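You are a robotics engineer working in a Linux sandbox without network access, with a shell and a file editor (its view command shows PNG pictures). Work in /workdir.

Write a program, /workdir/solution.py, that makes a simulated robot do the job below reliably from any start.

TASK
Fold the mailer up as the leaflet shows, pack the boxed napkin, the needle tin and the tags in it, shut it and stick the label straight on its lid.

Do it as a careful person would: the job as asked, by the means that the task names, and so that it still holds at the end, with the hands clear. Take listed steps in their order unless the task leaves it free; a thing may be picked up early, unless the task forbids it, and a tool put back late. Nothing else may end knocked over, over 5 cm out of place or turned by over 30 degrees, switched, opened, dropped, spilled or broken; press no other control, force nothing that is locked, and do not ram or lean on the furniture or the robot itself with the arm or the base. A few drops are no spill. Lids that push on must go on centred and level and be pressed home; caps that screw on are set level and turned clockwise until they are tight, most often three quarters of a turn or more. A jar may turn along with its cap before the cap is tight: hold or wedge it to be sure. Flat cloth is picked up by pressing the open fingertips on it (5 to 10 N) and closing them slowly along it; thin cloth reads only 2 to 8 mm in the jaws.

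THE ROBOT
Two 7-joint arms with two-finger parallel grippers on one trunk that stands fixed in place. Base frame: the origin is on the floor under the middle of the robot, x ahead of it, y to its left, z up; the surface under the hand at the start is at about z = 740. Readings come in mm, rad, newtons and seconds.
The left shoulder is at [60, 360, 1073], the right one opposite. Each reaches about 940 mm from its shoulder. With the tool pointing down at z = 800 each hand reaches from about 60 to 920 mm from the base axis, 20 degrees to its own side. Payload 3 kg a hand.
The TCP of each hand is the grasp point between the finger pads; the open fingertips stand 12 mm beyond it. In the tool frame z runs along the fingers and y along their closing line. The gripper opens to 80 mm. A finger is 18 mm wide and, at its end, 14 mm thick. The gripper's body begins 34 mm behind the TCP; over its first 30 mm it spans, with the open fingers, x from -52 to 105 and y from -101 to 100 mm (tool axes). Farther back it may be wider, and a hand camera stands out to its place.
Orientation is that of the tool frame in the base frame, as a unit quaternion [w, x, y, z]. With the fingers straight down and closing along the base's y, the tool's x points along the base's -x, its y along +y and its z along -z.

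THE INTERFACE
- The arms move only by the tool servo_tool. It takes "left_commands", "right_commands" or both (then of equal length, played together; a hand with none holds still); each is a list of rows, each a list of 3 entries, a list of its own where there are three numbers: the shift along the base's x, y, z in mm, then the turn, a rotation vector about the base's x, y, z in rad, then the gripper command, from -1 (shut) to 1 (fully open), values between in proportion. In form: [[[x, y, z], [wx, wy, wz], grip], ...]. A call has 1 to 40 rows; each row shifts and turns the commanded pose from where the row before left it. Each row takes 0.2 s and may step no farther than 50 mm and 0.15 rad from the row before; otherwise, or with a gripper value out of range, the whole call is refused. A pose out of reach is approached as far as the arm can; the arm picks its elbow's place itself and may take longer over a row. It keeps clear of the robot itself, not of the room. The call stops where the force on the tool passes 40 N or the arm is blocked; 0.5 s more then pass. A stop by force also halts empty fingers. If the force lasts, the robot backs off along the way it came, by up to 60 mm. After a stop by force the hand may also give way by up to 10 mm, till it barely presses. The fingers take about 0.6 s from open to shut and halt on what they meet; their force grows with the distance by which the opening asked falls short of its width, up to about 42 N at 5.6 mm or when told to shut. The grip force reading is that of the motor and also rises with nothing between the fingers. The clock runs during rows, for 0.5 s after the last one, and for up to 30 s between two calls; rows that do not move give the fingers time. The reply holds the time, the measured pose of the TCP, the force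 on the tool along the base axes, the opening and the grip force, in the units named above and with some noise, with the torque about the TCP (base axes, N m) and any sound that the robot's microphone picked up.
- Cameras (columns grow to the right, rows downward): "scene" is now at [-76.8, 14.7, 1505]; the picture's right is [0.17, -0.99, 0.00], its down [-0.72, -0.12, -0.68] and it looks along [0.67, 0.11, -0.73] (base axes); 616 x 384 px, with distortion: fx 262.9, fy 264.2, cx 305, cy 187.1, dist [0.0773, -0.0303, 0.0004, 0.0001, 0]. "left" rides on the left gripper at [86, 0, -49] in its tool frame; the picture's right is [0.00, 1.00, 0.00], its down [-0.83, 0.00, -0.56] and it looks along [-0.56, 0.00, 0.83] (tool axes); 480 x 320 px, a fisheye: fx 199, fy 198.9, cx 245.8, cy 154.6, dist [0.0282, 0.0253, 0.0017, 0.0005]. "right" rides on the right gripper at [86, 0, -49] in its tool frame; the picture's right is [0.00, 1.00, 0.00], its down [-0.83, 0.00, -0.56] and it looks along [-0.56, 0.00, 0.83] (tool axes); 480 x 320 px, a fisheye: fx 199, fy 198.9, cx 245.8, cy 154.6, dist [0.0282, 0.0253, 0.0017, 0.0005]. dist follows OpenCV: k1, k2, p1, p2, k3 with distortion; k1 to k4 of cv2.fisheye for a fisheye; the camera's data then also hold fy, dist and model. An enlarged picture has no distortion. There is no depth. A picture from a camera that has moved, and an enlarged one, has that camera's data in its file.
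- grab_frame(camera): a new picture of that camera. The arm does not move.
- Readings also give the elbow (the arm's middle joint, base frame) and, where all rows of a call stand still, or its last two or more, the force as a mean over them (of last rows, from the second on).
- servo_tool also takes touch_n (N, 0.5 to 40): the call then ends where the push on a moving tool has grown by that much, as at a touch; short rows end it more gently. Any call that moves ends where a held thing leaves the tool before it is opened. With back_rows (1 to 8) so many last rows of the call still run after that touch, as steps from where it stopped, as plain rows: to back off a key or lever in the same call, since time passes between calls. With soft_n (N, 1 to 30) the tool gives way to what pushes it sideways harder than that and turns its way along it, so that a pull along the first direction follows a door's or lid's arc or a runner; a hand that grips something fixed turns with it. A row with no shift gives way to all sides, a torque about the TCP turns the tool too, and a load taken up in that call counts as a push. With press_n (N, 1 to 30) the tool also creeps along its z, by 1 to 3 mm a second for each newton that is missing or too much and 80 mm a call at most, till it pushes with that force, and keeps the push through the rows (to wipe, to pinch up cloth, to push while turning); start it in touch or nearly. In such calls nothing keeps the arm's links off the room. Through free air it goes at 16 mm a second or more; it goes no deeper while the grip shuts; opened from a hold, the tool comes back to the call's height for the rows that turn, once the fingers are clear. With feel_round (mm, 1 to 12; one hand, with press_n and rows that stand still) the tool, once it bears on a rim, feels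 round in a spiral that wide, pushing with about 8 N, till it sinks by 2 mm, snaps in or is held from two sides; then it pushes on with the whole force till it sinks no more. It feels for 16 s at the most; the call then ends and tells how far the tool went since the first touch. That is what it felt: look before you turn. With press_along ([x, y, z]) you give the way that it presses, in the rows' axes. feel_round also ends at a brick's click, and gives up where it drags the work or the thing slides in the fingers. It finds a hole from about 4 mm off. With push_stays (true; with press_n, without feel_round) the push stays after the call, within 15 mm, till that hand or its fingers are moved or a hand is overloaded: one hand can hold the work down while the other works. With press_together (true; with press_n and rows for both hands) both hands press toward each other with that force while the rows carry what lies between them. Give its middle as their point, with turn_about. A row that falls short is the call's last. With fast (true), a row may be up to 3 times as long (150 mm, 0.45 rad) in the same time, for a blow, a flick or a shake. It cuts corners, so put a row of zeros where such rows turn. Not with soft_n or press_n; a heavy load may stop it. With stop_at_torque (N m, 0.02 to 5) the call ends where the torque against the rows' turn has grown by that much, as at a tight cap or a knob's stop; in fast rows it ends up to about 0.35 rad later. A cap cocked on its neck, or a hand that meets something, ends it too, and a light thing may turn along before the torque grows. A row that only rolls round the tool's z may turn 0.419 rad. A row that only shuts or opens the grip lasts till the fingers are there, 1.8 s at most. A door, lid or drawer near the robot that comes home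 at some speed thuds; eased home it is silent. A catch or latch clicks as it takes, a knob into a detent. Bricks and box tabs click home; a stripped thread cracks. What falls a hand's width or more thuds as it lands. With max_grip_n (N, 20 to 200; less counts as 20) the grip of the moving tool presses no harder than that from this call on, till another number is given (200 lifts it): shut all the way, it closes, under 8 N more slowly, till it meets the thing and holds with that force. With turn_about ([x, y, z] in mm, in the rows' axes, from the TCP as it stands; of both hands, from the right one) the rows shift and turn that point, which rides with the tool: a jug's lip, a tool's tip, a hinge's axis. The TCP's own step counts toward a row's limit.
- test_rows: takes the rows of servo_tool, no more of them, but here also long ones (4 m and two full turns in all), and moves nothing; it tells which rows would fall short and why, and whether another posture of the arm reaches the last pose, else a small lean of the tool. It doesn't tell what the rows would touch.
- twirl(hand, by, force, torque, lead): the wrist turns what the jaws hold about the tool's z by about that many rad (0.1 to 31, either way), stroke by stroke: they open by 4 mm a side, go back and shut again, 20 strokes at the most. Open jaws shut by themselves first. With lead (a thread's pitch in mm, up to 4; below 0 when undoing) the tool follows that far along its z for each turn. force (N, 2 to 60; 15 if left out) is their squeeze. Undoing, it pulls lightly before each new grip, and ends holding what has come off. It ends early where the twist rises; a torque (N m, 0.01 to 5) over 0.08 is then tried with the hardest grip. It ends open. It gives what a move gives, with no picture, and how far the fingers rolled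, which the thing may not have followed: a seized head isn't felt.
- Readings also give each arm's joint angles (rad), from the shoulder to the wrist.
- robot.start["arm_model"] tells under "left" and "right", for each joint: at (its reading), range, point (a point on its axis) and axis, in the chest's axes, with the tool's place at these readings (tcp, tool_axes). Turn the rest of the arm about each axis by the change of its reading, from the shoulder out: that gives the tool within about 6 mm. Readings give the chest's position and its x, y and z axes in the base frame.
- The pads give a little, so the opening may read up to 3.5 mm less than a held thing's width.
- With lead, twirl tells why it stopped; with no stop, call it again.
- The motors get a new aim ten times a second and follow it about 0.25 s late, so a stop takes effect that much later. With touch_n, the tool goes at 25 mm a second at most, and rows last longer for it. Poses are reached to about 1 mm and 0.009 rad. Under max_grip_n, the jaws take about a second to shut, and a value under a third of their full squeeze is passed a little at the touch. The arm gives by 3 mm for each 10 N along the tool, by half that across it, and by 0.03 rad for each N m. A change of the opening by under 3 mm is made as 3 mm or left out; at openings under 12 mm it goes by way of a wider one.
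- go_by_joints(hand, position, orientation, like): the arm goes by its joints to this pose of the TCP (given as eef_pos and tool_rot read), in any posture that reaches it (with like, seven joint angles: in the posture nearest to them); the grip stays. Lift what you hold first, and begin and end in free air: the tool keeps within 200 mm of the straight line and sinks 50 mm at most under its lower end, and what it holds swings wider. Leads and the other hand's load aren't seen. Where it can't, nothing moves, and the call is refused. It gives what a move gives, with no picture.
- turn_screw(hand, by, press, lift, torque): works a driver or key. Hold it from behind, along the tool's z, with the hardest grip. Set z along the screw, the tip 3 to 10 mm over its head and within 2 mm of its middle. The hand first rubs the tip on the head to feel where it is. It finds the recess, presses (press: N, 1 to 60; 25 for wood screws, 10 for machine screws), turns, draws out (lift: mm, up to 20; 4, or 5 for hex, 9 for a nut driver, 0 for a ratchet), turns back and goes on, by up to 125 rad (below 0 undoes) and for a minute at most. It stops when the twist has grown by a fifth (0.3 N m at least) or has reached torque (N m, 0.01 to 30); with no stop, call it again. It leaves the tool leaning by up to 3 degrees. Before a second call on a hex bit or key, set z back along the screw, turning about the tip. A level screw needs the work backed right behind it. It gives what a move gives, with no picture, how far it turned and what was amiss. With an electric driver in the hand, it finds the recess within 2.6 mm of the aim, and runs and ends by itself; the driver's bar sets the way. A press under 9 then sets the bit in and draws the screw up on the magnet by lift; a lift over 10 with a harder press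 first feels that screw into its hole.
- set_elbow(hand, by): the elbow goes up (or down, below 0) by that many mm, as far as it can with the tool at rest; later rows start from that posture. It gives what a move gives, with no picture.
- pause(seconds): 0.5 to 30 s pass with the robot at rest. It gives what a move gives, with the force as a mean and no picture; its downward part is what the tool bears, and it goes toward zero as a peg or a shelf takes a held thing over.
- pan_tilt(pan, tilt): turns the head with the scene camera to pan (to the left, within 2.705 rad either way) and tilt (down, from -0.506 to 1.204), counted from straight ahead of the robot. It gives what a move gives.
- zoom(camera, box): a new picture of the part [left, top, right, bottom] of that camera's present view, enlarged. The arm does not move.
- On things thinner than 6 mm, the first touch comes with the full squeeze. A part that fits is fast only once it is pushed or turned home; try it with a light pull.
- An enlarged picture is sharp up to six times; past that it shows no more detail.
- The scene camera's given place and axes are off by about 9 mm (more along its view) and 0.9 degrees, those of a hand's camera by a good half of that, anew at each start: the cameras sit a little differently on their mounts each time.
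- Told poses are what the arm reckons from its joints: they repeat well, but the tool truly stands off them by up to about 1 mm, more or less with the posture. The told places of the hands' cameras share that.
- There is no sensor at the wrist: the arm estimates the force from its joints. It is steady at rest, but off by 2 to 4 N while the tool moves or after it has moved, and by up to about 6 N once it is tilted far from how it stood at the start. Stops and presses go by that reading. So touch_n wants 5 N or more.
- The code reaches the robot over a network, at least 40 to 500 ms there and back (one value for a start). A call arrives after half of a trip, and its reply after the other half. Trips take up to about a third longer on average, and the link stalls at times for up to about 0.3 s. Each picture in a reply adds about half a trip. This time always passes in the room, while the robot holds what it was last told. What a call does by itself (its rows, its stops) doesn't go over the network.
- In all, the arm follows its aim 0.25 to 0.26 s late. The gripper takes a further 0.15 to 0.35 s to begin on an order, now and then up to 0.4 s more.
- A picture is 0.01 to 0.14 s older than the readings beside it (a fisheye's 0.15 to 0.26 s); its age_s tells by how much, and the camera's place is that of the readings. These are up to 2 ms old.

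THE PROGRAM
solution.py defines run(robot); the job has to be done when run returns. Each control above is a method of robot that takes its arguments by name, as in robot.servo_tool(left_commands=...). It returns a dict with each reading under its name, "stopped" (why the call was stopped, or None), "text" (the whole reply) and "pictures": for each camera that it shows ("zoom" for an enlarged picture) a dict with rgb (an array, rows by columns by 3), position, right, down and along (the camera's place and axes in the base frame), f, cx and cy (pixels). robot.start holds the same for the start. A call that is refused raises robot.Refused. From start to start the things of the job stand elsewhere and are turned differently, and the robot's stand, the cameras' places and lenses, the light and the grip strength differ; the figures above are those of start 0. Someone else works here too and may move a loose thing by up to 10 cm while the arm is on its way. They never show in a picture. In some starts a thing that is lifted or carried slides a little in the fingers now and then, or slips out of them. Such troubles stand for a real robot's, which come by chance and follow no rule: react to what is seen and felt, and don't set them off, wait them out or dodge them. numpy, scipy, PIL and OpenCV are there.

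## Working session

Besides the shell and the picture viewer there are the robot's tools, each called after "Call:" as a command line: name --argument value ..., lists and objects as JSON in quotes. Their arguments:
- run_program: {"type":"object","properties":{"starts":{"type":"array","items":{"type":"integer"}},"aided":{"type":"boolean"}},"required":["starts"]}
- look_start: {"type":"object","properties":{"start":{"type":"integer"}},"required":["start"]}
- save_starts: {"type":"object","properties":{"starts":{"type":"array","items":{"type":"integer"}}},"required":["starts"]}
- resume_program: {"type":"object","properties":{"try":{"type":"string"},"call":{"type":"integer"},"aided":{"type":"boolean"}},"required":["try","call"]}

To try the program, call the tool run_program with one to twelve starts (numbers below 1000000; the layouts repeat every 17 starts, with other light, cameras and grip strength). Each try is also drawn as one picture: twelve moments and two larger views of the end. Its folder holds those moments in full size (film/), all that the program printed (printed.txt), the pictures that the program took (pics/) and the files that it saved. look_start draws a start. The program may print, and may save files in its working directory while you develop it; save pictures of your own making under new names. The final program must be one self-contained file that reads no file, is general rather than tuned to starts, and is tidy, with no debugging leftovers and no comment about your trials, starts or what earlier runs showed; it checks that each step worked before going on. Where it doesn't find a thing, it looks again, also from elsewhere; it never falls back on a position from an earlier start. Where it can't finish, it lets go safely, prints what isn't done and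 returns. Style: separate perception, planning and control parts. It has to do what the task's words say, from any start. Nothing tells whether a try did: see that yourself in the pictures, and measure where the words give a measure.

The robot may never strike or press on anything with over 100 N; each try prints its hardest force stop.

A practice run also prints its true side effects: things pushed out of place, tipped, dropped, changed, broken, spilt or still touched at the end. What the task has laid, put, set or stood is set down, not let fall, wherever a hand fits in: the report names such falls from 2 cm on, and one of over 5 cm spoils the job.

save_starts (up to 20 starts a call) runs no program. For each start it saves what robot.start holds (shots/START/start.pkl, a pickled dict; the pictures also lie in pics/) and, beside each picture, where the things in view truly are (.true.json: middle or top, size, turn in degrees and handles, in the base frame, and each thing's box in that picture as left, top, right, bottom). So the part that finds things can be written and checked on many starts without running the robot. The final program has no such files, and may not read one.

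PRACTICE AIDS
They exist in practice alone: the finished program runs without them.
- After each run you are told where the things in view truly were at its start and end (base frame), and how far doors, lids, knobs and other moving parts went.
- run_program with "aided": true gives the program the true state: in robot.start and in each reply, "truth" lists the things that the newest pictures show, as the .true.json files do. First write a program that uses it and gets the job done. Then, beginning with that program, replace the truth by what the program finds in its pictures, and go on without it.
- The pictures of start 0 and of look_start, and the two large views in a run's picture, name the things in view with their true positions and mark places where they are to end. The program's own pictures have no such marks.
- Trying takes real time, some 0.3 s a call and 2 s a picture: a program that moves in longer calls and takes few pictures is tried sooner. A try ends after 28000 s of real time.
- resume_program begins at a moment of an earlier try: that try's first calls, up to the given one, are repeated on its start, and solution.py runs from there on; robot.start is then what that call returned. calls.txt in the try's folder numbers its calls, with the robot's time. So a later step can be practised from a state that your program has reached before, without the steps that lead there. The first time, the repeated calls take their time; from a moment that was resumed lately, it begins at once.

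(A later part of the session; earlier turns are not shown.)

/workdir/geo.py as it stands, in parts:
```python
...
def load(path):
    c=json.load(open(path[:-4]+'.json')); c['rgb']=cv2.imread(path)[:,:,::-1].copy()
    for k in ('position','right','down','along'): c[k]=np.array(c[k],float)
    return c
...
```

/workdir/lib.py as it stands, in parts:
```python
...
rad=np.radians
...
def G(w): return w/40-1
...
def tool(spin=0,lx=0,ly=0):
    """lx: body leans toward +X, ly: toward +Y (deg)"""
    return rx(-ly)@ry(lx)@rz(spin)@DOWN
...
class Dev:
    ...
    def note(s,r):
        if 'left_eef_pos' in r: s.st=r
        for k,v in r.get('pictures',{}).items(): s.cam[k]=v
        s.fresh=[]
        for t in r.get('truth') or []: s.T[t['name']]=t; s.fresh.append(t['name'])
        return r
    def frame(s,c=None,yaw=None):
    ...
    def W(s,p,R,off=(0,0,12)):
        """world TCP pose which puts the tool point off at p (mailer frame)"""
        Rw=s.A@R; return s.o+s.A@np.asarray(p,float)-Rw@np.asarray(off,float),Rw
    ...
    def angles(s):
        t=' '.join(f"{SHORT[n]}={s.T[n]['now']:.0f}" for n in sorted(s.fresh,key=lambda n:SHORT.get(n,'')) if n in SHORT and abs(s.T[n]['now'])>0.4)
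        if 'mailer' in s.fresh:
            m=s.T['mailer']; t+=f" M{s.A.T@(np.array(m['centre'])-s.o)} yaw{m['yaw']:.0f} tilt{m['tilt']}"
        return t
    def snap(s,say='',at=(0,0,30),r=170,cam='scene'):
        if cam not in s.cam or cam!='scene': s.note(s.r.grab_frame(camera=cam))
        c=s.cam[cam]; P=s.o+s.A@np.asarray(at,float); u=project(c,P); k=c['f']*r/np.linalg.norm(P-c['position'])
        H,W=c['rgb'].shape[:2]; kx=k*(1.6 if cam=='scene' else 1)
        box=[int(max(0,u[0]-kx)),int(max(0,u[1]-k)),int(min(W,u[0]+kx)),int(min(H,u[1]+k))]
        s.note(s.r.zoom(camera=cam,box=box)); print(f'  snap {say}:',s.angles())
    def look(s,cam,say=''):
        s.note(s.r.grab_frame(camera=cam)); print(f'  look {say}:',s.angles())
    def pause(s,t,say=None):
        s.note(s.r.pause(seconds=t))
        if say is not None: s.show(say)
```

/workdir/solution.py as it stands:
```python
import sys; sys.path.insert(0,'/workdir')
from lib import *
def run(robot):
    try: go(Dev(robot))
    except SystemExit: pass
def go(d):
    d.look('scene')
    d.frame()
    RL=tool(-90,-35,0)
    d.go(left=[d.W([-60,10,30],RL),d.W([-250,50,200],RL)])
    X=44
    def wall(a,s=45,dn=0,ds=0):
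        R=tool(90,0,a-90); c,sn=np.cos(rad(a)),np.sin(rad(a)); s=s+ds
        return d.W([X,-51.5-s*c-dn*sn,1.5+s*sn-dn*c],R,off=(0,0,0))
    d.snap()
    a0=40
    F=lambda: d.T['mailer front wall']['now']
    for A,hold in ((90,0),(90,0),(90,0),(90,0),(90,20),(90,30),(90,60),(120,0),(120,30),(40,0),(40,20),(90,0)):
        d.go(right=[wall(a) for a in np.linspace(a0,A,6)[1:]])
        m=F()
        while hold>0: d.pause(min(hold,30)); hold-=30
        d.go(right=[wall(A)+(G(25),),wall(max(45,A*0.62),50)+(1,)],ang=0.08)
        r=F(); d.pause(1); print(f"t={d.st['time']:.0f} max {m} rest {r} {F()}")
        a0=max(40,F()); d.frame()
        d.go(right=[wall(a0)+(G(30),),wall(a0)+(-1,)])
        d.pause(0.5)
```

```bash
cd /workdir; for r in 007_start10 008_start10 009_start10 010_start10; do echo == $r; sed -n '6,60p' runs/$r/solution.py; cut -c1-200 runs/$r/printed.txt | head -24; done
```

```text
== 007_start10
    RL=tool(-90,-25,0)
    d.go(left=[d.W([-45,0,60],RL)+(G(64),),d.W([-45,0,10],RL)],say='above base')
    d.go(left=d.W([-45,0,-3],RL),step=2,say='touch base')
    X=45
    RR=tool(0,0,0)
    d.go(right=[d.W([X+30,-135,200],RR)+(-1,),d.W([X,-135,20],RR)],say='right above')
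    d.go(right=d.W([X,-135,0.],RR),step=4,say='touch table')
    d.look('right')
    for y in (-125,-122):
        d.go(right=d.W([X,y,0],RR),say=f'y{y}')
    r=65-2.5
    def P(a,r): return [X,-51.5-8-r*np.cos(rad(a)),r*np.sin(rad(a))]
    for a in (5,10,15,20,30,40,50,60):
        d.go(right=d.W(P(a,r-a/60*4),RR),step=3,say=f'a{a}')
    d.snap()
    def Q(a,h=45): return [X,-51.5-8-h/np.tan(rad(a))-1.5/np.sin(rad(a)),h]
    d.go(right=d.W(Q(60,35),RR),step=5,say='slide')
    for a in (75,90,75,60,45):
        d.go(right=d.W(Q(a,35),RR),step=5,say=f'q{a}')
    d.go(right=d.W([X,-130,10],RR),step=5,say=f'off')
    d.pause(3,'wait')
    d.snap()
  frame [453.1 136. ] -85.68
above base     t=4 | l tip[-45.    0.1  10.5] lag[-0.   0.1  0.5] F[ 2.2 -0.6  0.7] w63.5/0 |  M[ 0.  -0.1  1. ] yaw-86 tilt0
touch base     t=6 | l tip[-44.8   0.5   6.3] lag[0.2 0.5 9.3] F[ 1.  -5.8 28.8] w63.7/0 |  M[ 0.  -0.1  1. ] yaw-86 tilt0
right above    t=10 | r tip[  44.5 -136.1   20.9] lag[-0.6 -1.1  0.9] F[-2.4 -0.4 -1.1] w0.0/16 |  M[ 0.  -0.1  1. ] yaw-86 tilt0
touch table    t=11 | r tip[  44.8 -135.9    1. ] lag[-0.3 -0.9  1. ] F[-2.  -0.   0.2] w0.0/16 |  M[ 0.  -0.1  1. ] yaw-86 tilt0
  look :  M[ 0.  -0.1  1. ] yaw-86 tilt0
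y-125          t=12 | r tip[  44.6 -125.8    0.8] lag[-0.4 -0.8  0.8] F[-0.7 -1.4  2.3] w0.0/15 |  M[ 0.  -0.1  1. ] yaw-86 tilt0
y-122          t=13 | r tip[  45.1 -124.5    0.8] lag[ 0.1 -2.5  0.8] F[-0.1 -6.6  2.5] w0.0/16 |  M[ 0.  -0.1  1. ] yaw-86 tilt0
a5             t=14 | r tip[  44.9 -124.4    4.9] lag[-0.2 -3.  -0.5] F[-0.1 -4.6 -2.4] w0.0/15 | F=3 M[ 0.  -0.1  1. ] yaw-86 tilt0
a10            t=15 | r tip[  45.2 -123.6    9.8] lag[ 0.2 -3.2 -0.9] F[-2.  -5.3 -1. ] w0.0/15 | F=6 M[0.1 0.9 1. ] yaw-85 tilt0
a15            t=16 | r tip[  45.1 -119.9   16.9] lag[ 0. -1.  1.] F[-0.6 -2.  -1.7] w0.0/16 |  M[0.1 0.9 1. ] yaw-85 tilt0
a20            t=17 | r tip[  45.  -118.1   21.1] lag[-0.  -1.1  0.2] F[-1.7 -3.2 -1. ] w0.0/16 |  M[0.1 0.9 1. ] yaw-85 tilt0
a30            t=18 | r tip[  44.6 -112.7   31.5] lag[-0.4 -0.9  1.2] F[-0.8 -2.2  0.4] w0.0/16 |  M[0.1 0.9 1. ] yaw-85 tilt0
a40            t=19 | r tip[  45.4 -105.9   39. ] lag[ 0.4 -0.6  0.5] F[-0.9 -2.2 -0.6] w0.0/16 |  M[0.1 0.9 1. ] yaw-85 tilt0
a50            t=21 | r tip[ 44.9 -98.4  46. ] lag[-0.1 -0.9  0.7] F[-0.4 -2.7  0. ] w0.0/16 |  M[0.1 0.9 1. ] yaw-85 tilt0
a60            t=22 | r tip[ 45.4 -90.2  51.2] lag[ 0.4 -1.5  0.5] F[-1.5 -2.8 -1.6] w0.0/16 |  M[0.1 0.9 1. ] yaw-85 tilt0
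  snap :  M[0.1 0.9 1. ] yaw-85 tilt0
slide          t=24 | r tip[ 45.2 -82.6  36.2] lag[ 0.2 -1.2  1.2] F[-0.9 -1.9  0.8] w0.0/16 |  M[0.1 0.9 1. ] yaw-85 tilt0
q75            t=25 | r tip[ 45.4 -71.5  35.6] lag[ 0.4 -1.1  0.6] F[-1.1 -2.8  0.1] w0.0/15 |  M[0.1 0.9 1. ] yaw-85 tilt0
q90            t=26 | r tip[ 45.6 -61.9  35.8] lag[ 0.6 -0.9  0.8] F[ 1.  -3.3  0.6] w0.0/16 |  M[0.1 0.9 1. ] yaw-85 tilt0
q75            t=27 | r tip[ 45.2 -71.6  35.6] lag[ 0.2 -1.2  0.6] F[-0.6  0.   0.5] w0.0/16 |  M[0.1 0.9 1. ] yaw-85 tilt0
q60            t=28 | r tip[ 44.9 -82.3  36.1] lag[-0.1 -0.9  1.1] F[-1.6  0.2 -1.9] w0.0/16 |  M[0.1 0.9 1. ] yaw-85 tilt0
q45            t=29 | r tip[ 45.5 -97.3  35.7] lag[ 0.4 -0.7  0.7] F[ 0.1 -0.6 -1.4] w0.0/16 |  M[0.1 0.9 1. ] yaw-85 tilt0
off            t=31 | r tip[  45.5 -131.6   10.1] lag[ 0.5 -1.7  0.1] F[ 0.9 -0.7 -0.2] w0.0/16 |  M[0.1 0.9 1. ] yaw-85 tilt0
== 008_start10
    # spin -90: camera on -X side; tool y = ?
    def pose(a,w,Yi,z):
        R=tool(-90,0,a); s=np.sign(R[1,1])
        return d.W([X,Yi,z],R,off=(0,s*w/2,12))+(G(w),)
    d.go(left=[pose(2,78,-42,60),pose(2,78,-42,10)],say='above')
    d.go(left=pose(2,78,-42,-1),step=2,say='press')
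    d.look('left')
    d.go(left=pose(2,74,-42,-1),say='close74')
    d.go(left=pose(2,70,-42,-1),say='close70')
    for a in (5,10,15,20,25):
        d.go(left=pose(a,70,-42,-1+12*np.sin(rad(a))),ang=0.03,say=f'a{a}')
    d.look('left')
    d.snap()
    d.go(left=pose(25,64,-42,4),say='close')
    d.go(left=pose(25,80,-42,4),say='open')
    d.go(left=pose(25,80,-42,30),say='up')
    d.pause(2,'wait')
  frame [453.1 136. ] -85.68
above          t=3 | l tip[-35.5 -81.7  10.9] lag[-0.5 -0.7 -0.5] F[ 1.3 -0.9  1. ] w80.0/0 |  M[ 0.  -0.1  1. ] yaw-86 tilt0
press          t=5 | l tip[-34.6 -80.9   4.2] lag[ 0.4 -0.   3.8] F[-1.2 -3.1 10.2] w79.6/0 |  M[ 0.  -0.1  1. ] yaw-86 tilt0
  look :  M[ 0.  -0.1  1. ] yaw-86 tilt0
close74        t=6 | l tip[-35.  -78.7   3.8] lag[0.  0.1 3.5] F[ 0.2 -2.7 11.1] w73.4/0 |  M[ 0.  -0.1  1. ] yaw-86 tilt0
close70        t=8 | l tip[-35.  -76.8   4. ] lag[-0.   0.   3.8] F[ 0.5 -4.8 11.8] w69.5/0 |  M[ 0.  -0.1  1. ] yaw-86 tilt0
a5             t=8 | l tip[-35.  -76.7   6. ] lag[-0.1 -0.   2.9] F[-1.3 -1.5  7.4] w69.9/0 |  M[ 0.  -0.1  1. ] yaw-86 tilt0
a10            t=10 | l tip[-34.7 -75.9  10.4] lag[0.3 0.4 3.2] F[-1.8 -2.8  8.9] w69.7/0 |  M[ 0.  -0.1  1. ] yaw-86 tilt0
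a15            t=11 | l tip[-34.7 -75.   14.7] lag[0.2 0.6 3.5] F[ 0.2 -3.4 10.1] w69.5/0 |  M[ 0.  -0.1  1. ] yaw-86 tilt0
a20            t=12 | l tip[-34.4 -73.7  18.3] lag[0.6 1.  3.2] F[-1.  -3.1  9.3] w69.2/0 |  M[ 0.  -0.1  1. ] yaw-86 tilt0
a25            t=13 | l tip[-34.8 -72.5  22.2] lag[0.2 1.1 3.4] F[-0.1 -2.4  9.1] w69.5/0 |  M[ 0.  -0.1  1. ] yaw-86 tilt0
  look :  M[ 0.  -0.1  1. ] yaw-86 tilt0
  snap :  M[ 0.  -0.1  1. ] yaw-86 tilt0
close          t=14 | l tip[-34.5 -70.3  20.9] lag[0.4 0.6 3.4] F[ 2.  -5.6 11.2] w62.8/0 |  M[ 1.  -1.1  1. ] yaw-86 tilt0
open           t=16 | l tip[-34.7 -78.2  24.2] lag[ 0.2 -0.1  3.3] F[ 1.8 -5.5 11.4] w78.2/0 |  M[ 1.  -1.1  1. ] yaw-86 tilt0
up             t=16 | l tip[-34.9 -78.5  46.4] lag[ 0.  -0.3 -0.5] F[ 1.7 -0.9 -0.7] w79.8/0 |  M[ 1.  -1.1  2. ] yaw-86 tilt0
wait           t=19 | l tip[-34.9 -78.5  46.6] lag[ 0.  -0.3 -0.3] F[ 1.7 -1.  -0.6] w79.8/0 | r tip[477.1   2.1 289.5] lag[ 0.3 -0.1  0. ] F[-1.  -2.3  0.3] w80.0/0 |  M[ 1.  -1.1  2. ] yaw-86 tilt0
== 009_start10
    # spin -90: camera on -X side; tool y = ?
    def pose(a,w,Yi,z):
        R=tool(-90,0,a); s=np.sign(R[1,1])
        return d.W([X,Yi,z],R,off=(0,s*w/2,12))+(G(w),)
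    d.go(left=[pose(-2,78,-42,60),pose(-2,78,-42,10)],say='above')
    d.go(left=pose(-2,78,-42,-1),step=2,say='press')
    d.look('left')
    d.go(left=pose(-2,74,-42,-1),say='close74')
    d.go(left=pose(-2,70,-42,-1),say='close70')
    for a in (0,3,6,10,15,20,25):
        d.go(left=pose(a,70,-42,-1+12*np.sin(rad(a))),ang=0.03,say=f'a{a}')
    d.look('left')
    d.snap()
    d.go(left=pose(25,64,-42,4),say='close')
    d.go(left=pose(25,80,-42,4),say='open')
    d.go(left=pose(25,80,-42,30),say='up')
    d.pause(2,'wait')
  frame [453.1 136. ] -85.68
above          t=3 | l tip[-35.4 -80.3   9.1] lag[-0.4  0.7  0.5] F[ 0.6 -0.6  1.1] w80.0/0 |  M[ 0.  -0.1  1. ] yaw-86 tilt0
press          t=5 | l tip[-35.1 -80.1   1.9] lag[-0.1  0.9  4.3] F[-1.3 -2.7 13.2] w80.0/0 |  M[ 0.  -0.1  1. ] yaw-86 tilt0
  look :  M[ 0.  -0.1  1. ] yaw-86 tilt0
close74        t=6 | l tip[-34.9 -79.1   1.8] lag[ 0.1 -0.1  4.1] F[ 0.3 -3.7 13.2] w74.3/1 |  M[ 1.  -0.1  1. ] yaw-86 tilt0
close70        t=8 | l tip[-34.9 -77.5   1.9] lag[ 0.1 -0.5  4.1] F[ 1.6 -6.1 12.5] w70.8/1 |  M[1.3 3.8 1. ] yaw-86 tilt0
a0             t=8 | l tip[-34.4 -76.2   2.8] lag[0.6 0.7 3.8] F[ 1.4 -1.1  4.8] w70.6/1 | F=1 M[0.4 4.9 1. ] yaw-86 tilt0
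a3             t=9 | l tip[-34.8 -76.    5. ] lag[0.2 0.9 3.6] F[ 0.5 -0.9  6.5] w70.2/0 | F=1 M[0.4 4.9 1. ] yaw-86 tilt0
a6             t=10 | l tip[-34.8 -75.4   7.3] lag[0.2 1.3 3.4] F[-0.6 -2.1  6.6] w69.9/0 | F=1 M[0.4 4.9 1. ] yaw-86 tilt0
a10            t=12 | l tip[-34.4 -74.9  10.3] lag[0.6 1.4 3.1] F[-0.7 -2.8  7.1] w69.9/0 | F=1 M[0.4 4.9 1. ] yaw-86 tilt0
a15            t=13 | l tip[-34.7 -74.2  14.4] lag[0.3 1.4 3.2] F[-0.2 -2.7  8.1] w69.7/0 | F=1 M[1.4 4.8 1. ] yaw-86 tilt0
a20            t=14 | l tip[-34.7 -73.   18.4] lag[0.2 1.7 3.3] F[ 1.4 -2.9  9.2] w69.7/0 | F=1 M[1.4 4.8 1. ] yaw-86 tilt0
a25            t=15 | l tip[-34.7 -71.   22.2] lag[0.3 2.5 3.5] F[ 2.1 -1.  10.9] w69.5/0 | F=1 M[1.4 4.8 1. ] yaw-86 tilt0
  look : F=1 M[1.4 4.8 1. ] yaw-86 tilt0
  snap : F=1 M[1.4 4.8 1. ] yaw-86 tilt0
close          t=16 | l tip[-34.4 -69.1  21.1] lag[0.6 1.8 3.6] F[ 0.5 -2.1 11.8] w63.2/0 | F=1 M[1.4 4.8 1. ] yaw-86 tilt0
open           t=18 | l tip[-34.6 -78.4  23.8] lag[ 0.4 -0.3  2.9] F[ 1.2 -5.  12.9] w77.7/0 | F=1 M[1.3 3.8 1. ] yaw-86 tilt0
up             t=18 | l tip[-34.8 -77.8  47. ] lag[0.2 0.4 0.1] F[ 1.2 -0.5 -0.8] w80.0/0 | F=1 M[0.4 4.9 2. ] yaw-86 tilt0
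wait           t=21 | l tip[-34.7 -77.8  47.3] lag[0.3 0.4 0.4] F[ 1.3 -0.5 -0.4] w80.0/0 | r tip[477.1   2.  289.5] lag[ 0.3 -0.2  0. ] F[-0.4 -1.   0.3] w80.0/0 | F=1 M[0.4 4.9 2. ] yaw-86 tilt0
== 010_start10
    def pose(a,w,Yi,z):
        R=tool(-90,0,a); s=np.sign(R[1,1])
        return d.W([X,Yi,z],R,off=(0,s*w/2,12))+(G(w),)
    d.go(left=[pose(-1,80,-38,60),pose(-1,80,-38,10)],say='above')
    d.go(left=pose(-1,80,-38,-2),step=2,say='press')
    d.look('left')
    d.go(left=pose(-1,76,-38,-2),say='close76')
    d.go(left=pose(-1,72,-38,-2),say='close72')
    for a,w in ((1,72),(3,72),(6,68),(10,68),(15,68),(20,64),(25,64)):
        d.go(left=pose(a,w,-38,-2+12*np.sin(rad(a))),ang=0.03,say=f'a{a}')
    d.look('left')
    d.snap()
    d.go(left=pose(25,60,-38,3),say='close')
    d.go(left=pose(25,80,-38,3),say='open')
    d.go(left=pose(25,80,-38,30),say='up')
    d.pause(2,'wait')
  frame [453.1 136. ] -85.68
above          t=3 | l tip[-35.3 -77.5  10. ] lag[-0.4  0.5  0.7] F[ 0.6 -0.3  1. ] w80.0/0 |  M[ 0.  -0.1  1. ] yaw-86 tilt0
press          t=5 | l tip[-34.8 -77.1   1.9] lag[0.1 0.7 4.6] F[-1.8 -3.9 11. ] w79.1/0 |  M[ 0.  -0.1  1. ] yaw-86 tilt0
  look :  M[ 0.  -0.1  1. ] yaw-86 tilt0
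close76        t=6 | l tip[-34.5 -75.2   1.8] lag[0.5 0.6 4.5] F[-1.6 -4.3 12.1] w78.0/4 |  M[0.2 1.9 1. ] yaw-86 tilt0
close72        t=8 | l tip[-34.6 -73.8   1.9] lag[0.4 0.  4.5] F[ 0.1 -5.8 11.8] w74.3/4 |  M[1.4 4.8 1. ] yaw-86 tilt0
a1             t=8 | l tip[-34.4 -73.1   3.6] lag[0.6 0.8 4.8] F[-2.5 -4.6 10.7] w73.4/3 | F=2 M[1.5 5.8 1. ] yaw-86 tilt0
a3             t=9 | l tip[-34.4 -73.1   4.4] lag[0.6 0.6 3.9] F[ 1.3 -3.  10.3] w73.1/3 | F=4 M[1.5 5.8 1. ] yaw-86 tilt0
    ! ['stopped in row 2 (left hand): the force on the tool passed its limit at 40 N (the readings are from after the stop); the commanded pose is now the measured one']
a6             t=10 | l tip[-35.1 -72.5   6.1] lag[0. 0. 0.] F[ 0.9 -1.1  2. ] w67.9/0 | F=0 M[0.6 7.9 2. ] yaw-86 tilt0
a10            t=12 | l tip[-34.4 -71.3   9.4] lag[0.5 0.  3.4] F[-1.1 -6.1 11.5] w66.7/0 | F=0 M[1.7 8.8 1. ] yaw-86 tilt0
a15            t=13 | l tip[-34.  -70.1  13.6] lag[1.  0.6 3.7] F[-1.3 -6.9 12.1] w66.0/0 | F=0 M[1.7 8.8 1. ] yaw-86 tilt0
a20            t=15 | l tip[-33.6 -67.1  16.7] lag[1.4 0.8 3.7] F[-0.6 -6.6 14. ] w62.3/0 | F=0 M[1.7 8.8 1. ] yaw-86 tilt0
a25            t=16 | l tip[-33.7 -65.5  20.7] lag[1.3 1.3 4.1] F[ 0.7 -4.  13.8] w62.6/0 | F=0 M[1.7 8.8 1. ] yaw-86 tilt0
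  look : F=0 M[1.7 8.8 1. ] yaw-86 tilt0
  snap : F=0 M[1.7 8.8 1. ] yaw-86 tilt0
close          t=17 | l tip[-33.8 -63.3  19.7] lag[1.3 1.8 4. ] F[ 1.9 -2.6 14.1] w57.5/0 | F=0 M[1.7 8.8 1. ] yaw-86 tilt0
open           t=19 | l tip[-33.9 -73.1  23.3] lag[1.1 1.1 3.4] F[ 2.4 -5.6 16.3] w77.3/0 | F=0 M[1.7 8.8 1. ] yaw-86 tilt0
up             t=19 | l tip[-34.3 -73.7  45. ] lag[ 0.7  0.6 -1.9] F[ 1.7 -0.2 -0.7] w79.6/0 | F=0 M[1.7 8.8 1. ] yaw-86 tilt0
wait           t=22 | l tip[-34.3 -73.8  46.3] lag[ 0.7  0.5 -0.6] F[ 2.  -1.3 -0.3] w79.6/0 | r tip[476.8   2.3 289.5] lag[0. 0. 0.] F[-0.1 -1.7  1.2] w80.0/0 | F=0 M[1.7 8.8 1. ] yaw-86 tilt0
```

```bash
cd /workdir; for r in 018_start14 019_start14; do echo == $r; sed -n '6,60p' runs/$r/solution.py; cut -c1-200 runs/$r/printed.txt | head -44; done
```

```text
== 018_start14
def go(d):
    d.look('left')
    d.frame()
    RL=tool(-90,-35,0)
    d.go(left=[d.W([-60,10,80],RL)+(-1,),d.W([-60,10,14],RL)])
    d.go(left=d.W([-60,10,3],RL),step=2,say='hold')
    X=45
    def wall(a,s=45,dn=0,ds=0):
        R=tool(90,0,a-90); c,sn=np.cos(rad(a)),np.sin(rad(a)); s=s+ds
        return d.W([X,-51.5-s*c-dn*sn,1.5+s*sn-dn*c],R,off=(0,0,0))
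    d.go(right=[wall(40,150),wall(40,80,14)],say='before')
    d.go(right=[wall(40,45,14)],step=5,say='round')
    d.snap()
    d.go(right=[wall(40,45,0)+(G(40),)],step=3,say='closing')
    d.go(right=[wall(40,45,0)+(-1,)],step=3,say='closed')
    for A in (40,60,90,110,130):
        d.go(right=[wall(a) for a in np.linspace(40,A,6)],say=f'a{A}')
        d.pause(1)
        print(d.F('right'),d.st['right_wrist_torque'])
        d.go(right=wall(A)+(G(30),),say='open30')
        d.go(right=wall(max(A-30,40),45,12)+(1,),say='open80')
        d.pause(2); print('rest',d.angles())
        d.go(right=wall(40)+(G(70),))
        d.go(right=wall(40)+(-1,),say='grip')
    d.snap()
  look : lI=1 lT=1 M[520. 127. 741.] yaw-81 tilt0
  frame [520. 127. 741.] -81.0
hold           t=32 | l tip[-59.6  10.6   8. ] lag[0.4 0.5 5. ] F[ 1.  -1.2 11.1] w0.0/28 | lI=1 M[0. 0. 1.] yaw-81 tilt0
before         t=35 | r tip[  44.8 -113.6   34.9] lag[-0.2 -1.   0.4] F[ 0.7 -1.9 -0.2] w80.0/0 | lI=1 M[0. 0. 1.] yaw-81 tilt0
round          t=37 | r tip[ 45.5 -85.6  12.9] lag[0.5 0.2 0.9] F[ 0.4 -2.4 -0.2] w80.0/0 | lI=1 M[0. 0. 1.] yaw-81 tilt0
  snap : lI=1 M[0. 0. 1.] yaw-81 tilt0
closing        t=40 | r tip[ 45.  -77.2  22.3] lag[ 0.  -0.4 -0.4] F[ 1.2 -4.8 -2.9] w41.0/1 | F=13 lI=1 lO=3 lbe=2 lfe=1 M[0.6 4.  5. ] yaw-79 tilt3
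closed         t=41 | r tip[ 44.5 -76.3  24.5] lag[-0.5  0.4  1.7] F[ 0.2 -2.1  1.2] w2.6/36 | F=38 lI=0 lbe=1 lfe=1 rO=0 M[1.5 2.8 1. ] yaw-79 tilt0
a40            t=43 | r tip[ 44.4 -76.5  24.3] lag[-0.6  0.2  1.5] F[-0.4 -1.5  2. ] w2.9/36 | F=38 lI=0 lbe=1 lfe=1 rO=0 M[1.5 2.8 1. ] yaw-79 tilt0
[-0.4 -1.5  2. ] [-0.14, -0.28, 0.23]
open30         t=46 | r tip[ 44.8 -77.1  22.8] lag[-0.2 -0.3  0.1] F[ 2.3 -2.  -1.8] w29.8/1 | F=24 lI=0 lbe=1 lfe=1 M[1.5 2.8 1. ] yaw-79 tilt0
open80         t=47 | r tip[ 44.8 -84.7  14.4] lag[-0.2 -0.3  0.9] F[1.7 0.1 1.8] w80.0/0 | F=18 lI=0 lbe=1 lfe=1 M[1.5 2.8 1. ] yaw-79 tilt0
rest F=18 lI=0 lbe=1 lfe=1 M[1.5 2.8 1. ] yaw-79 tilt0
grip           t=53 | r tip[ 45.  -76.4  24.6] lag[-0.1  0.3  1.8] F[ 1.2 -0.7  2.8] w2.9/36 | F=38 lI=0 lbe=1 lfe=1 M[1.6 3.8 1. ] yaw-79 tilt0
a60            t=54 | r tip[ 44.2 -68.3  32.2] lag[-0.8 -0.5  2. ] F[ 1.4 -1.1  4.4] w2.9/36 | F=56 lI=0 lbe=1 lfe=-20 M[1.6 3.8 1. ] yaw-79 tilt0
[ 1.5 -1.   4.1] [-0.23, -0.59, 0.26]
open30         t=58 | r tip[ 44.5 -68.2  31.5] lag[-0.6 -0.5  1.3] F[ 1.4 -1.6 -2.2] w30.1/1 | F=42 lbe=1 lfe=-5 M[1.6 3.8 2. ] yaw-79 tilt0
open80         t=59 | r tip[ 45.  -84.4  14.3] lag[0.  0.1 0.8] F[ 1.8 -0.4  0.7] w80.0/0 | F=28 lbe=1 lfe=-5 M[1.6 3.8 1. ] yaw-79 tilt0
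rest F=28 lbe=1 lfe=-5 M[1.6 3.8 1. ] yaw-79 tilt0
grip           t=65 | r tip[ 44.5 -76.6  24.7] lag[-0.5  0.2  1.9] F[ 1.5 -0.7  2.7] w2.9/36 | F=38 lbe=1 lfe=-5 M[1.6 3.8 1. ] yaw-79 tilt0
a90            t=68 | r tip[ 44.6 -55.5  33.5] lag[-0.4 -4.3 -1. ] F[  3.1 -11.7  -1.2] w10.9/36 | F=64 lbe=1 lfe=-18 M[-3.4 10.7  2. ] yaw-73 tilt0
[  3.2 -11.4  -0.9] [0.28, -0.92, 0.87]
open30         t=71 | r tip[ 45.7 -52.3  33.3] lag[ 0.7 -0.8 -1.2] F[ 2.4 -2.7 -2.9] w30.4/2 | F=59 lO=2 lbe=1 lfe=-12 M[-2.7  8.5  4. ] yaw-73 tilt1
open80         t=72 | r tip[ 44.6 -77.8  25.1] lag[-0.4  0.6  1. ] F[ 0.6 -0.3 -0.9] w80.0/0 | F=33 lW=1 lbe=1 lfe=-8 M[-2.7  8.5  1. ] yaw-73 tilt0
rest F=33 lW=1 lbe=1 lfe=-8 M[-2.7  8.5  1. ] yaw-73 tilt0
grip           t=78 | r tip[ 44.4 -74.6  27. ] lag[-0.6  2.   4.1] F[1.8 0.5 6.6] w3.8/36 | F=36 lW=1 lbe=1 lfe=-8 M[-2.7  8.5  1. ] yaw-73 tilt0
a110           t=80 | r tip[ 42.3 -36.2  42. ] lag[-2.7  3.7  9.6] F[-2.9  2.8 16.7] w5.4/36 | F=103 lbe=1 lfe=-80 M[1.3 1.8 1. ] yaw-72 tilt0
[-3.1  3.1 16.4] [-0.04, -0.43, 0.67]
    ! ["right hand out of reach, approached as far as the arm can: row 1 (row 1: the arm can't take that pose from this posture; short by 0.0 mm and 0.07 rad)", 'stopped in row 1 (left hand): the forc
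open30         t=84 | r tip[ 43.5 -35.6  40.4] lag[0. 0. 0.] F[-0.2 -2.1  0.6] w30.4/1 | F=84 lbe=1 lfe=-58 M[2.4 8.7 2. ] yaw-71 tilt0
ABORT          t=84 | l tip[-62.6  12.    8.4] lag[-2.6  2.   5.4] F[-1.  -1.9 -1. ] w0.0/28 | r tip[ 43.5 -35.6  40.4] lag[0. 0. 0.] F[-0.2 -2.1  0.6] w30.4/1 | F=84 lbe=1 lfe=-58 M[2.4 8.7 2. ] yaw-
  snap : F=84 lbe=1 lfe=-60 M[3.5 9.6 1. ] yaw-71 tilt0
== 019_start14
def go(d):
    d.look('scene')
    d.frame()
    RL=tool(-90,-35,0)
    d.go(left=[d.W([-60,10,30],RL),d.W([-250,50,200],RL)])
    X=44
    def wall(a,s=45,dn=0,ds=0):
        R=tool(90,0,a-90); c,sn=np.cos(rad(a)),np.sin(rad(a)); s=s+ds
        return d.W([X,-51.5-s*c-dn*sn,1.5+s*sn-dn*c],R,off=(0,0,0))
    d.snap()
    a0=40
    for A,hold in ((60,1),(90,1),(90,10),(110,1),(130,1),(140,1)):
        d.go(right=[wall(a) for a in np.linspace(a0,A,6)],say=f'a{A}')
        d.pause(hold)
        print(d.F('right'),d.st['right_wrist_torque'],d.angles())
        d.go(right=wall(A)+(G(25),))
        d.go(right=wall(A*0.7)+(1,),ang=0.08)
        print('rest',d.angles())
        d.pause(5); print('rest',d.angles())
        a0=max(40,d.T['mailer front wall']['now']); d.frame()
        d.go(right=wall(a0)+(G(30),))
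        d.go(right=wall(a0)+(-1,))
    d.go(right=wall(a0)+(1,))
    d.pause(30); print('rest',d.angles())
    d.snap()
  look : F=38 lI=0 lbe=1 lfe=1 rO=0 M[523. 126. 741.] yaw-79 tilt0
  frame [523.4 126.2] -79.09
  snap : F=38 lI=0 lfe=1 rO=1 rbe=1 M[0.3 0.6 2. ] yaw-79 tilt0
a60            t=45 | r tip[ 44.2 -68.7  32.7] lag[ 0.1 -0.8  2.6] F[ 1.5 -2.2  8.6] w2.9/36 | F=58 lfe=1 rO=1 rbe=1 M[2.7 2.1 2. ] yaw-78 tilt0
[ 1.  -1.6  8.1] [-0.25, -0.48, 0.17] F=58 lfe=1 rO=1 rbe=1 M[2.7 2.1 2. ] yaw-78 tilt0
rest F=29 lfe=1 rbe=1 M[ 3.3 -0.   2. ] yaw-78 tilt0
rest F=29 lfe=1 rbe=1 M[ 3.3 -0.   2. ] yaw-78 tilt0
  frame [524.  123.2] -78.31
a90            t=62 | r tip[ 43.6 -52.4  34.3] lag[-0.4 -0.8 -0.2] F[ 0.6 -2.5  3.4] w2.6/35 | F=90 lbe=1 lfe=1 rbe=1 M[ 0.2 -0.   1. ] yaw-79 tilt0
[ 0.5 -1.6  2.3] [0.16, -0.09, -0.03] F=90 lbe=1 lfe=1 rbe=1 M[ 0.2 -0.   1. ] yaw-79 tilt0
rest F=47 lI=0 lfe=1 rbe=1 M[-0.4 21.5  2. ] yaw-78 tilt0
rest F=47 lI=0 lfe=1 rbe=1 M[-0.4 21.5  2. ] yaw-78 tilt0
  frame [544.8 127.6] -78.22
a90            t=77 | r tip[ 44.1 -52.4  34.6] lag[ 0.1 -0.8  0.1] F[ 1.2 -1.1 -0.4] w2.6/36 | F=89 lbe=1 lfe=1 rbe=1 M[0.8 1.1 2. ] yaw-79 tilt0
[ 1.3 -2.2  2. ] [-0.13, -0.11, 0.16] F=90 lbe=1 lfe=1 rbe=1 M[0.6 0.1 2. ] yaw-79 tilt0
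rest F=52 lfe=1 rbe=1 M[0.1 2.2 2. ] yaw-79 tilt0
rest F=52 lfe=1 rbe=1 M[0.1 2.2 2. ] yaw-79 tilt0
  frame [546.6 127.8] -78.67
a110           t=103 | r tip[ 44.  -40.5  32.1] lag[ 0.  -0.2 -0.4] F[-1.6  0.2  1.1] w2.6/35 | F=109 lbe=1 lfe=1 rbe=1 M[-0.1  0.4  2. ] yaw-79 tilt0
[-0.2 -0.8  1.2] [0.15, 0.03, -0.09] F=110 lbe=1 lfe=1 rbe=1 M[-0.1  0.4  2. ] yaw-79 tilt0
rest F=60 lfe=1 rbe=1 M[-1.9  1.8  2. ] yaw-79 tilt0
rest F=60 lfe=1 rbe=1 M[-1.9  1.8  2. ] yaw-79 tilt0
  frame [548.4 129.6] -79.21
a130           t=119 | r tip[ 42.9 -30.5  27.6] lag[-1.  -0.1  0.7] F[-2.4 -1.1  2. ] w2.6/36 | B=1 F=129 lbe=1 lfe=0 rbe=1 M[-1.3  0.9  3. ] yaw-80 tilt1
[-2.9 -2.2  5.1] [0.08, -0.16, -0.18] B=1 F=129 lbe=1 lfe=0 rbe=1 M[-0.3  0.7  3. ] yaw-80 tilt1
rest F=72 lbe=1 lfe=0 rbe=1 M[-2.1  2.   2. ] yaw-80 tilt0
rest F=72 lbe=1 lfe=0 rbe=1 M[-2.1  2.   2. ] yaw-80 tilt0
  frame [550.4 132. ] -79.91
    ! ['right hand out of reach, approached as far as the arm can: row 11 (row 11: the arm is stretched; short by 5.0 mm and 0.105 rad)', 'stopped in row 11 (right hand): the force on the tool passed 
a140           t=136 | r tip[ 42.8 -30.3  27.9] lag[0. 0. 0.] F[-3.4 -1.4 -1.5] w2.6/36 | B=1 F=129 lbe=1 rbe=1 M[-0.9  0.8  2. ] yaw-80 tilt1
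ABORT          t=136 | l tip[-249.7   17.9  195.6] lag[ 0.  -0.9 -4.4] F[ 0.5 -2.3 -0.3] w0.0/28 | r tip[ 42.8 -30.3  27.9] lag[0. 0. 0.] F[-3.4 -1.4 -1.5] w2.6/36 | B=1 F=129 lbe=1 rbe=1 M[-0.9  0.8 
  snap : B=1 F=130 lbe=1 rbe=1 M[-0.9  0.8  2. ] yaw-80 tilt1
```

```bash
cd /workdir; cat > solution.py <<'EOF'
import sys; sys.path.insert(0,'/workdir')
from lib import *
def run(robot):
    try: go(Dev(robot))
    except SystemExit: pass
def go(d):
    d.look('scene')
    d.frame()
    RL=tool(-90,-35,0)
    d.go(left=[d.W([-60,10,30],RL),d.W([-60,110,50],tool(-90,-30,20)),d.W([-40,150,20],tool(-90,-30,20))])
    d.go(left=d.W([-40,150,7],tool(-90,-30,20)),step=2,say='hold')
    X=44
    def wall(a,s=48,dn=0,ds=0):
        R=tool(90,0,a-90); c,sn=np.cos(rad(a)),np.sin(rad(a)); s=s+ds
        return d.W([X,-51.5-s*c-dn*sn,1.5+s*sn-dn*c],R,off=(0,0,0))
    d.snap()
    a0=40
    def F():
        d.note(d.r.zoom(camera='scene',box=[250,150,400,260])); return d.T['mailer front wall']['now']
    rest=20
    for A,hold in ((90,0),(90,0),(90,0),(90,10),(90,30),(90,90),(120,0),(120,30),(120,90),(60,0),(45,0),(45,20),(90,0)):
        d.go(right=[wall(a,45) for a in np.linspace(a0,A,6)[1:]])
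        m=d.T['mailer front wall']['now']; h=hold
        while h>0: d.pause(min(h,30)); h-=30
        est=max(50,0.62*A) if A>=90 else 60
        d.go(right=[wall(A,45)+(G(12),),wall(est,50)+(G(40),)],ang=0.08)
        r=d.T['mailer front wall']['now']; print(f"t={d.st['time']:.0f} hold {hold} max {m} rest {r} hand {est:.0f}",d.angles())
        a0=max(45,r)
        d.go(right=[wall(a0,45)+(G(30),),wall(a0,45)+(-1,)])
EOF
```

```text
(no output)
```

Call:
resume_program --try "018_start14" --call 18 --aided true

```text
start 14: the program ran to its end; ended at 411 s after 53 calls; force stops 0; side effects: mailer front is still touched; mailer lid is still touched; picture: runs/021_start14/film.png
truly, at the start (base frame, mm): mailer middle [555.0, 323.0, 741.0], turned -88.0 degrees; boxed napkin middle [770.0, -152.0, 754.0], turned 21.0 degrees; mailer inside top [559.0, 323.0, 743.0], turned -88.0 degrees; needle tin middle [750.0, -244.0, 754.0], turned 14.0 degrees; tags middle [841.0, -212.0, 754.0], turned 23.0 degrees; label middle [739.0, -62.0, 821.0], turned 19.0 degrees; label feeder middle [724.0, -19.0, 783.0], turned 19.0 degrees; mailer front wall middle [471.0, 320.0, 741.0], turned to -0.0 degrees (shut 90.0, open 0.0); order board middle [755.0, -110.0, 743.0], turned 19.0 degrees; mailer right front ear middle [477.0, 212.0, 741.0], turned to -0.0 degrees (shut 90.0, open 0.0); mailer right outer wall middle [560.0, 202.0, 741.0], turned to -0.0 degrees (shut 90.0, open 0.0); mailer left front ear middle [468.0, 427.0, 741.0], turned to -0.0 degrees (shut 90.0, open 0.0); mailer right wall top middle [561.0, 166.0, 741.0], turned to -0.0 degrees (shut 90.0, open 0.0); mailer right inner wall middle [562.0, 131.0, 741.0], turned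 to -0.0 degrees (shut 90.0, open 0.0); mailer left outer wall middle [550.0, 444.0, 741.0], turned to -0.0 degrees (shut 90.0, open 0.0); mailer back wall middle [639.0, 326.0, 741.0], turned to -0.0 degrees (shut 90.0, open 0.0)
truly, at the end (base frame, mm): mailer middle [526.0, 125.0, 742.0], turned -79.0 degrees; mailer inside top [530.0, 126.0, 743.0], turned -79.0 degrees; label middle [749.0, -82.0, 821.0], turned 17.0 degrees; mailer front wall middle [465.0, 114.0, 772.0], turned to 71.2 degrees (shut 90.0, open 0.0); mailer lid middle [690.0, 156.0, 741.0], turned to 0.0 degrees (shut 90.0, open 0.0); mailer left lid wing middle [671.0, 255.0, 742.0], turned to 0.8 degrees (shut 90.0, open 0.0); mailer right front ear middle [486.0, 8.0, 771.0], turned to 0.0 degrees (shut 90.0, open 0.0); mailer back wall middle [609.0, 141.0, 741.0], turned to -0.0 degrees (shut 90.0, open 0.0); mailer left back ear middle [587.0, 246.0, 742.0], turned to 0.6 degrees (shut 90.0, open 0.0); mailer tuck flap middle [767.0, 170.0, 742.0], turned to 0.1 degrees (shut 90.0, open 0.0); mailer right outer wall middle [548.0, 6.0, 742.0], turned to 0.2 degrees (shut 90.0, open 0.0); mailer right wall top middle [555.0, -29.0, 742.0], turned to -0.2 degrees (shut 90.0, open 0.0); mailer right lid wing middle [708.0, 57.0, 742.0], turned to 0.4 degrees (shut 90.0, open 0.0); mailer left front ear middle [446.0, 219.0, 771.0], turned to 0.9 degrees (shut 90.0, open 0.0); mailer right inner wall middle [562.0, -63.0, 742.0], turned to -0.2 degrees (shut 90.0, open 0.0); mailer right back ear middle [627.0, 35.0, 742.0], turned to 0.4 degrees (shut 90.0, open 0.0)
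truly, parts that move: mailer front wall turns from 90 (shut) to 0 (open) degrees: -0 at the start, -0 to 120.6 on the way, 71.2 at the end; mailer right front ear turns from 90 (shut) to 0 (open) degrees: -0 at the start, -0 to -0 on the way, 0 at the end; mailer right outer wall turns from 90 (shut) to 0 (open) degrees: -0 at the start, -0 to 0.7 on the way, 0.2 at the end; mailer left front ear turns from 90 (shut) to 0 (open) degrees: -0 at the start, -0 to 1.3 on the way, 0.9 at the end; mailer right wall top turns from 90 (shut) to 0 (open) degrees: -0 at the start, -0.2 to -0 on the way, -0.2 at the end; mailer right inner wall turns from 90 (shut) to 0 (open) degrees: -0 at the start, -0.2 to -0 on the way, -0.2 at the end; mailer left outer wall turns from 90 (shut) to 0 (open) degrees: -0 at the start, -0 to -0 on the way, 0 at the end; mailer back wall turns from 90 (shut) to 0 (open) degrees: -0 at the start, -0.1 to 0.3 on the way, -0 at the end
  look : F=38 lI=0 lW=1 lbe=1 lfe=1 rO=0 M[523. 126. 741.] yaw-79 tilt0
hold           t=45 | l tip[-39.2 149.    8.6] lag[ 0.8 -1.   1.6] F[-1.9 -7.3 16.6] w0.0/27 | F=38 lW=1 lbe=1 lfe=1 rO=1 rW=0 rbe=1 M[1.3 0.4 1. ] yaw-80 tilt0
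  snap : F=38 lW=1 lbe=1 lfe=1 rO=1 rW=0 rbe=1 M[1.3 0.4 1. ] yaw-80 tilt0
t=51 hold 0 max 88.6 rest 43.8 hand 56 F=44 lW=1 lbe=1 lfe=1 rO=0 rW=0 rbe=1 M[3.4 1.  2. ] yaw-79 tilt0
t=59 hold 0 max 88.9 rest 46.5 hand 56 F=46 lW=1 lbe=1 lfe=1 rW=0 rbe=1 M[2.5 1.2 2. ] yaw-79 tilt0
t=66 hold 0 max 89.3 rest 47.7 hand 56 F=48 lW=1 lbe=1 lfe=1 rW=0 rbe=1 M[2.5 1.2 2. ] yaw-79 tilt0
t=85 hold 10 max 89.1 rest 51.3 hand 56 F=51 lW=1 lbe=1 lfe=1 rW=0 rbe=1 M[2.5 1.2 2. ] yaw-79 tilt0
t=122 hold 30 max 89.9 rest 52.1 hand 56 F=52 lW=1 lbe=1 lfe=1 rW=0 rbe=1 M[2.5 1.2 2. ] yaw-79 tilt0
t=220 hold 90 max 89.5 rest 52.1 hand 56 F=52 lW=1 lbe=1 lfe=1 rbe=0 M[2.5 1.2 2. ] yaw-79 tilt0
t=228 hold 0 max 120.3 rest 61.8 hand 74 F=62 lW=1 lbe=1 lfe=1 rbe=0 M[1.5 1.3 2. ] yaw-80 tilt0
t=266 hold 30 max 120.3 rest 71.1 hand 74 F=71 lW=1 lbe=1 lfe=1 rbe=0 M[1.7 2.3 2. ] yaw-79 tilt0
t=366 hold 90 max 120.4 rest 71.1 hand 74 F=71 lW=1 lbe=1 lfe=1 rbe=0 M[1.9 3.3 2. ] yaw-79 tilt0
t=371 hold 0 max 59.6 rest 59.7 hand 60 F=60 lW=1 lbe=1 lfe=1 M[1.9 3.3 2. ] yaw-79 tilt0
t=376 hold 0 max 44.5 rest 56.8 hand 60 F=57 lW=1 lbe=1 lfe=1 M[1.7 2.3 2. ] yaw-79 tilt0
t=403 hold 20 max 44.4 rest 56.8 hand 60 F=57 lW=1 lbe=1 lfe=1 M[1.7 2.3 2. ] yaw-79 tilt0
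t=409 hold 0 max 90.1 rest 71.1 hand 56 F=71 lW=1 lbe=1 lfe=1 M[1.7 2.3 2. ] yaw-79 tilt0
```

```bash
cd /workdir
cat > layouts.py <<'EOF'
import json,numpy as np,cv2
E={0:410,1:350,2:390,3:445,4:305,5:355,6:420,7:420,8:475,9:490,10:300,11:435,12:350,13:388,14:453,15:345,16:290}
half=[(0,-116.5),(108,-113.5),(132,-98),(132,-52),(223,-45),(223,45),(132,52),(132,98),(108,113),(77,119),(133,160),(133,190),(77,210),(73,276),(0,276)]
OUT=np.array(half+[(-x,y) for x,y in half[::-1]],float)
def rot(a): a=np.radians(a); return np.array([[np.cos(a),-np.sin(a)],[np.sin(a),np.cos(a)]])
tiles=[]
for s in range(17):
    T={}
    for c in ('scene','left','right'):
        for t in json.load(open(f'shots/{s}/pics/000_{c}.true.json'))['things']: T.setdefault(t['name'],t)
    im=np.full((250,330,3),255,np.uint8)
    f=lambda P:np.int32(np.stack([(700-P[...,1])/4,(1100-P[...,0])/4],-1))
    for y in range(-600,701,200): cv2.line(im,tuple(f(np.array([100,y])).tolist()),tuple(f(np.array([1100,y])).tolist()),(220,220,220) if y else (150,150,150))
    for x in range(200,1100,200): cv2.line(im,tuple(f(np.array([x,-620])).tolist()),tuple(f(np.array([x,700])).tolist()),(220,220,220))
    cv2.line(im,tuple(f(np.array([E[s],-620])).tolist()),tuple(f(np.array([E[s],700])).tolist()),(0,0,255))
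    m=T['mailer']; cv2.fillPoly(im,[f(OUT@rot(m['yaw']).T+m['centre'][:2])],(140,130,0))
    for n,col in (('order board',(170,200,170)),('label feeder',(40,40,40)),('boxed napkin',(200,150,255)),('needle tin',(160,160,0)),('tags',(0,200,255)),('label',(255,120,120))):
        if n in T:
            t=T[n]; b=np.array([[-1,-1],[1,-1],[1,1],[-1,1]])*np.array(t['size'][:2])/2
            cv2.fillPoly(im,[f(b@rot(t['yaw']).T+t['centre'][:2])],col)
    others=[n for n in T if not n.startswith('mailer') and n not in('order board','label feeder','boxed napkin','needle tin','tags','label')]
    print(s,E[s],m['centre'][:2],m['yaw'],T['order board']['centre'][:2],T['order board']['yaw'],others)
    cv2.putText(im,str(s),(5,20),0,0.7,(0,0,0),2); cv2.rectangle(im,(0,0),(329,249),(0,0,0)); tiles.append(im)
while len(tiles)%4: tiles.append(np.zeros_like(tiles[0]))
cv2.imwrite('view/layouts.png',np.vstack([np.hstack(tiles[i:i+4]) for i in range(0,len(tiles),4)]))
EOF
python3 layouts.py
```

```text
Traceback (most recent call last):
  File "/workdir/layouts.py", line 22, in <module>
    print(s,E[s],m['centre'][:2],m['yaw'],T['order board']['centre'][:2],T['order board']['yaw'],others)
                                          ~^^^^^^^^^^^^^^^
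KeyError: 'order board'
```

View /workdir/view/layouts.png

```text
The path /workdir/view/layouts.png does not exist. Please provide a valid path.
```

```bash
cd /workdir; sed -i "s/T\['order board'\]\['centre'\]\[:2\],T\['order board'\]\['yaw'\]/[(T[n]['centre'][:2],T[n]['yaw']) for n in ('order board','label feeder') if n in T]/" layouts.py; python3 layouts.py
```

```text
0 410 [513.0, 305.0] -132.0 [([593.0, -165.0], 101.0)] []
1 350 [528.0, 367.0] -149.0 [([551.0, -154.0], -54.0), ([629.0, -98.0], -54.0)] []
2 390 [549.0, 282.0] -97.0 [([700.0, -154.0], 177.0), ([696.0, -250.0], 177.0)] []
3 445 [654.0, 202.0] -67.0 [] []
4 305 [470.0, 223.0] -41.0 [([467.0, -210.0], 112.0)] []
5 355 [540.0, 274.0] -115.0 [([551.0, -236.0], -141.0), ([612.0, -310.0], -141.0)] []
6 420 [561.0, 249.0] -45.0 [([598.0, -171.0], -175.0), ([607.0, -267.0], -175.0)] []
7 420 [623.0, 246.0] -88.0 [] []
8 475 [631.0, 234.0] -37.0 [([638.0, -143.0], 97.0), ([543.0, -155.0], 97.0)] []
9 490 [664.0, 215.0] -65.0 [([680.0, -164.0], 76.0)] []
10 300 [453.0, 136.0] -86.0 [([525.0, -379.0], -175.0)] []
11 435 [543.0, 85.0] -59.0 [([604.0, -288.0], -90.0), ([700.0, -289.0], -90.0)] []
12 350 [501.0, 173.0] -141.0 [([622.0, -250.0], 178.0), ([619.0, -346.0], 178.0)] []
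13 388 [556.0, 215.0] -70.0 [([589.0, -286.0], -110.0), ([679.0, -319.0], -110.0)] []
14 453 [555.0, 323.0] -88.0 [([755.0, -110.0], 19.0), ([724.0, -19.0], 19.0)] []
15 345 [498.0, 267.0] -35.0 [([635.0, -74.0], -11.0)] []
16 290 [473.0, 327.0] -77.0 [([529.0, -148.0], -115.0), ([616.0, -189.0], -115.0)] []
```

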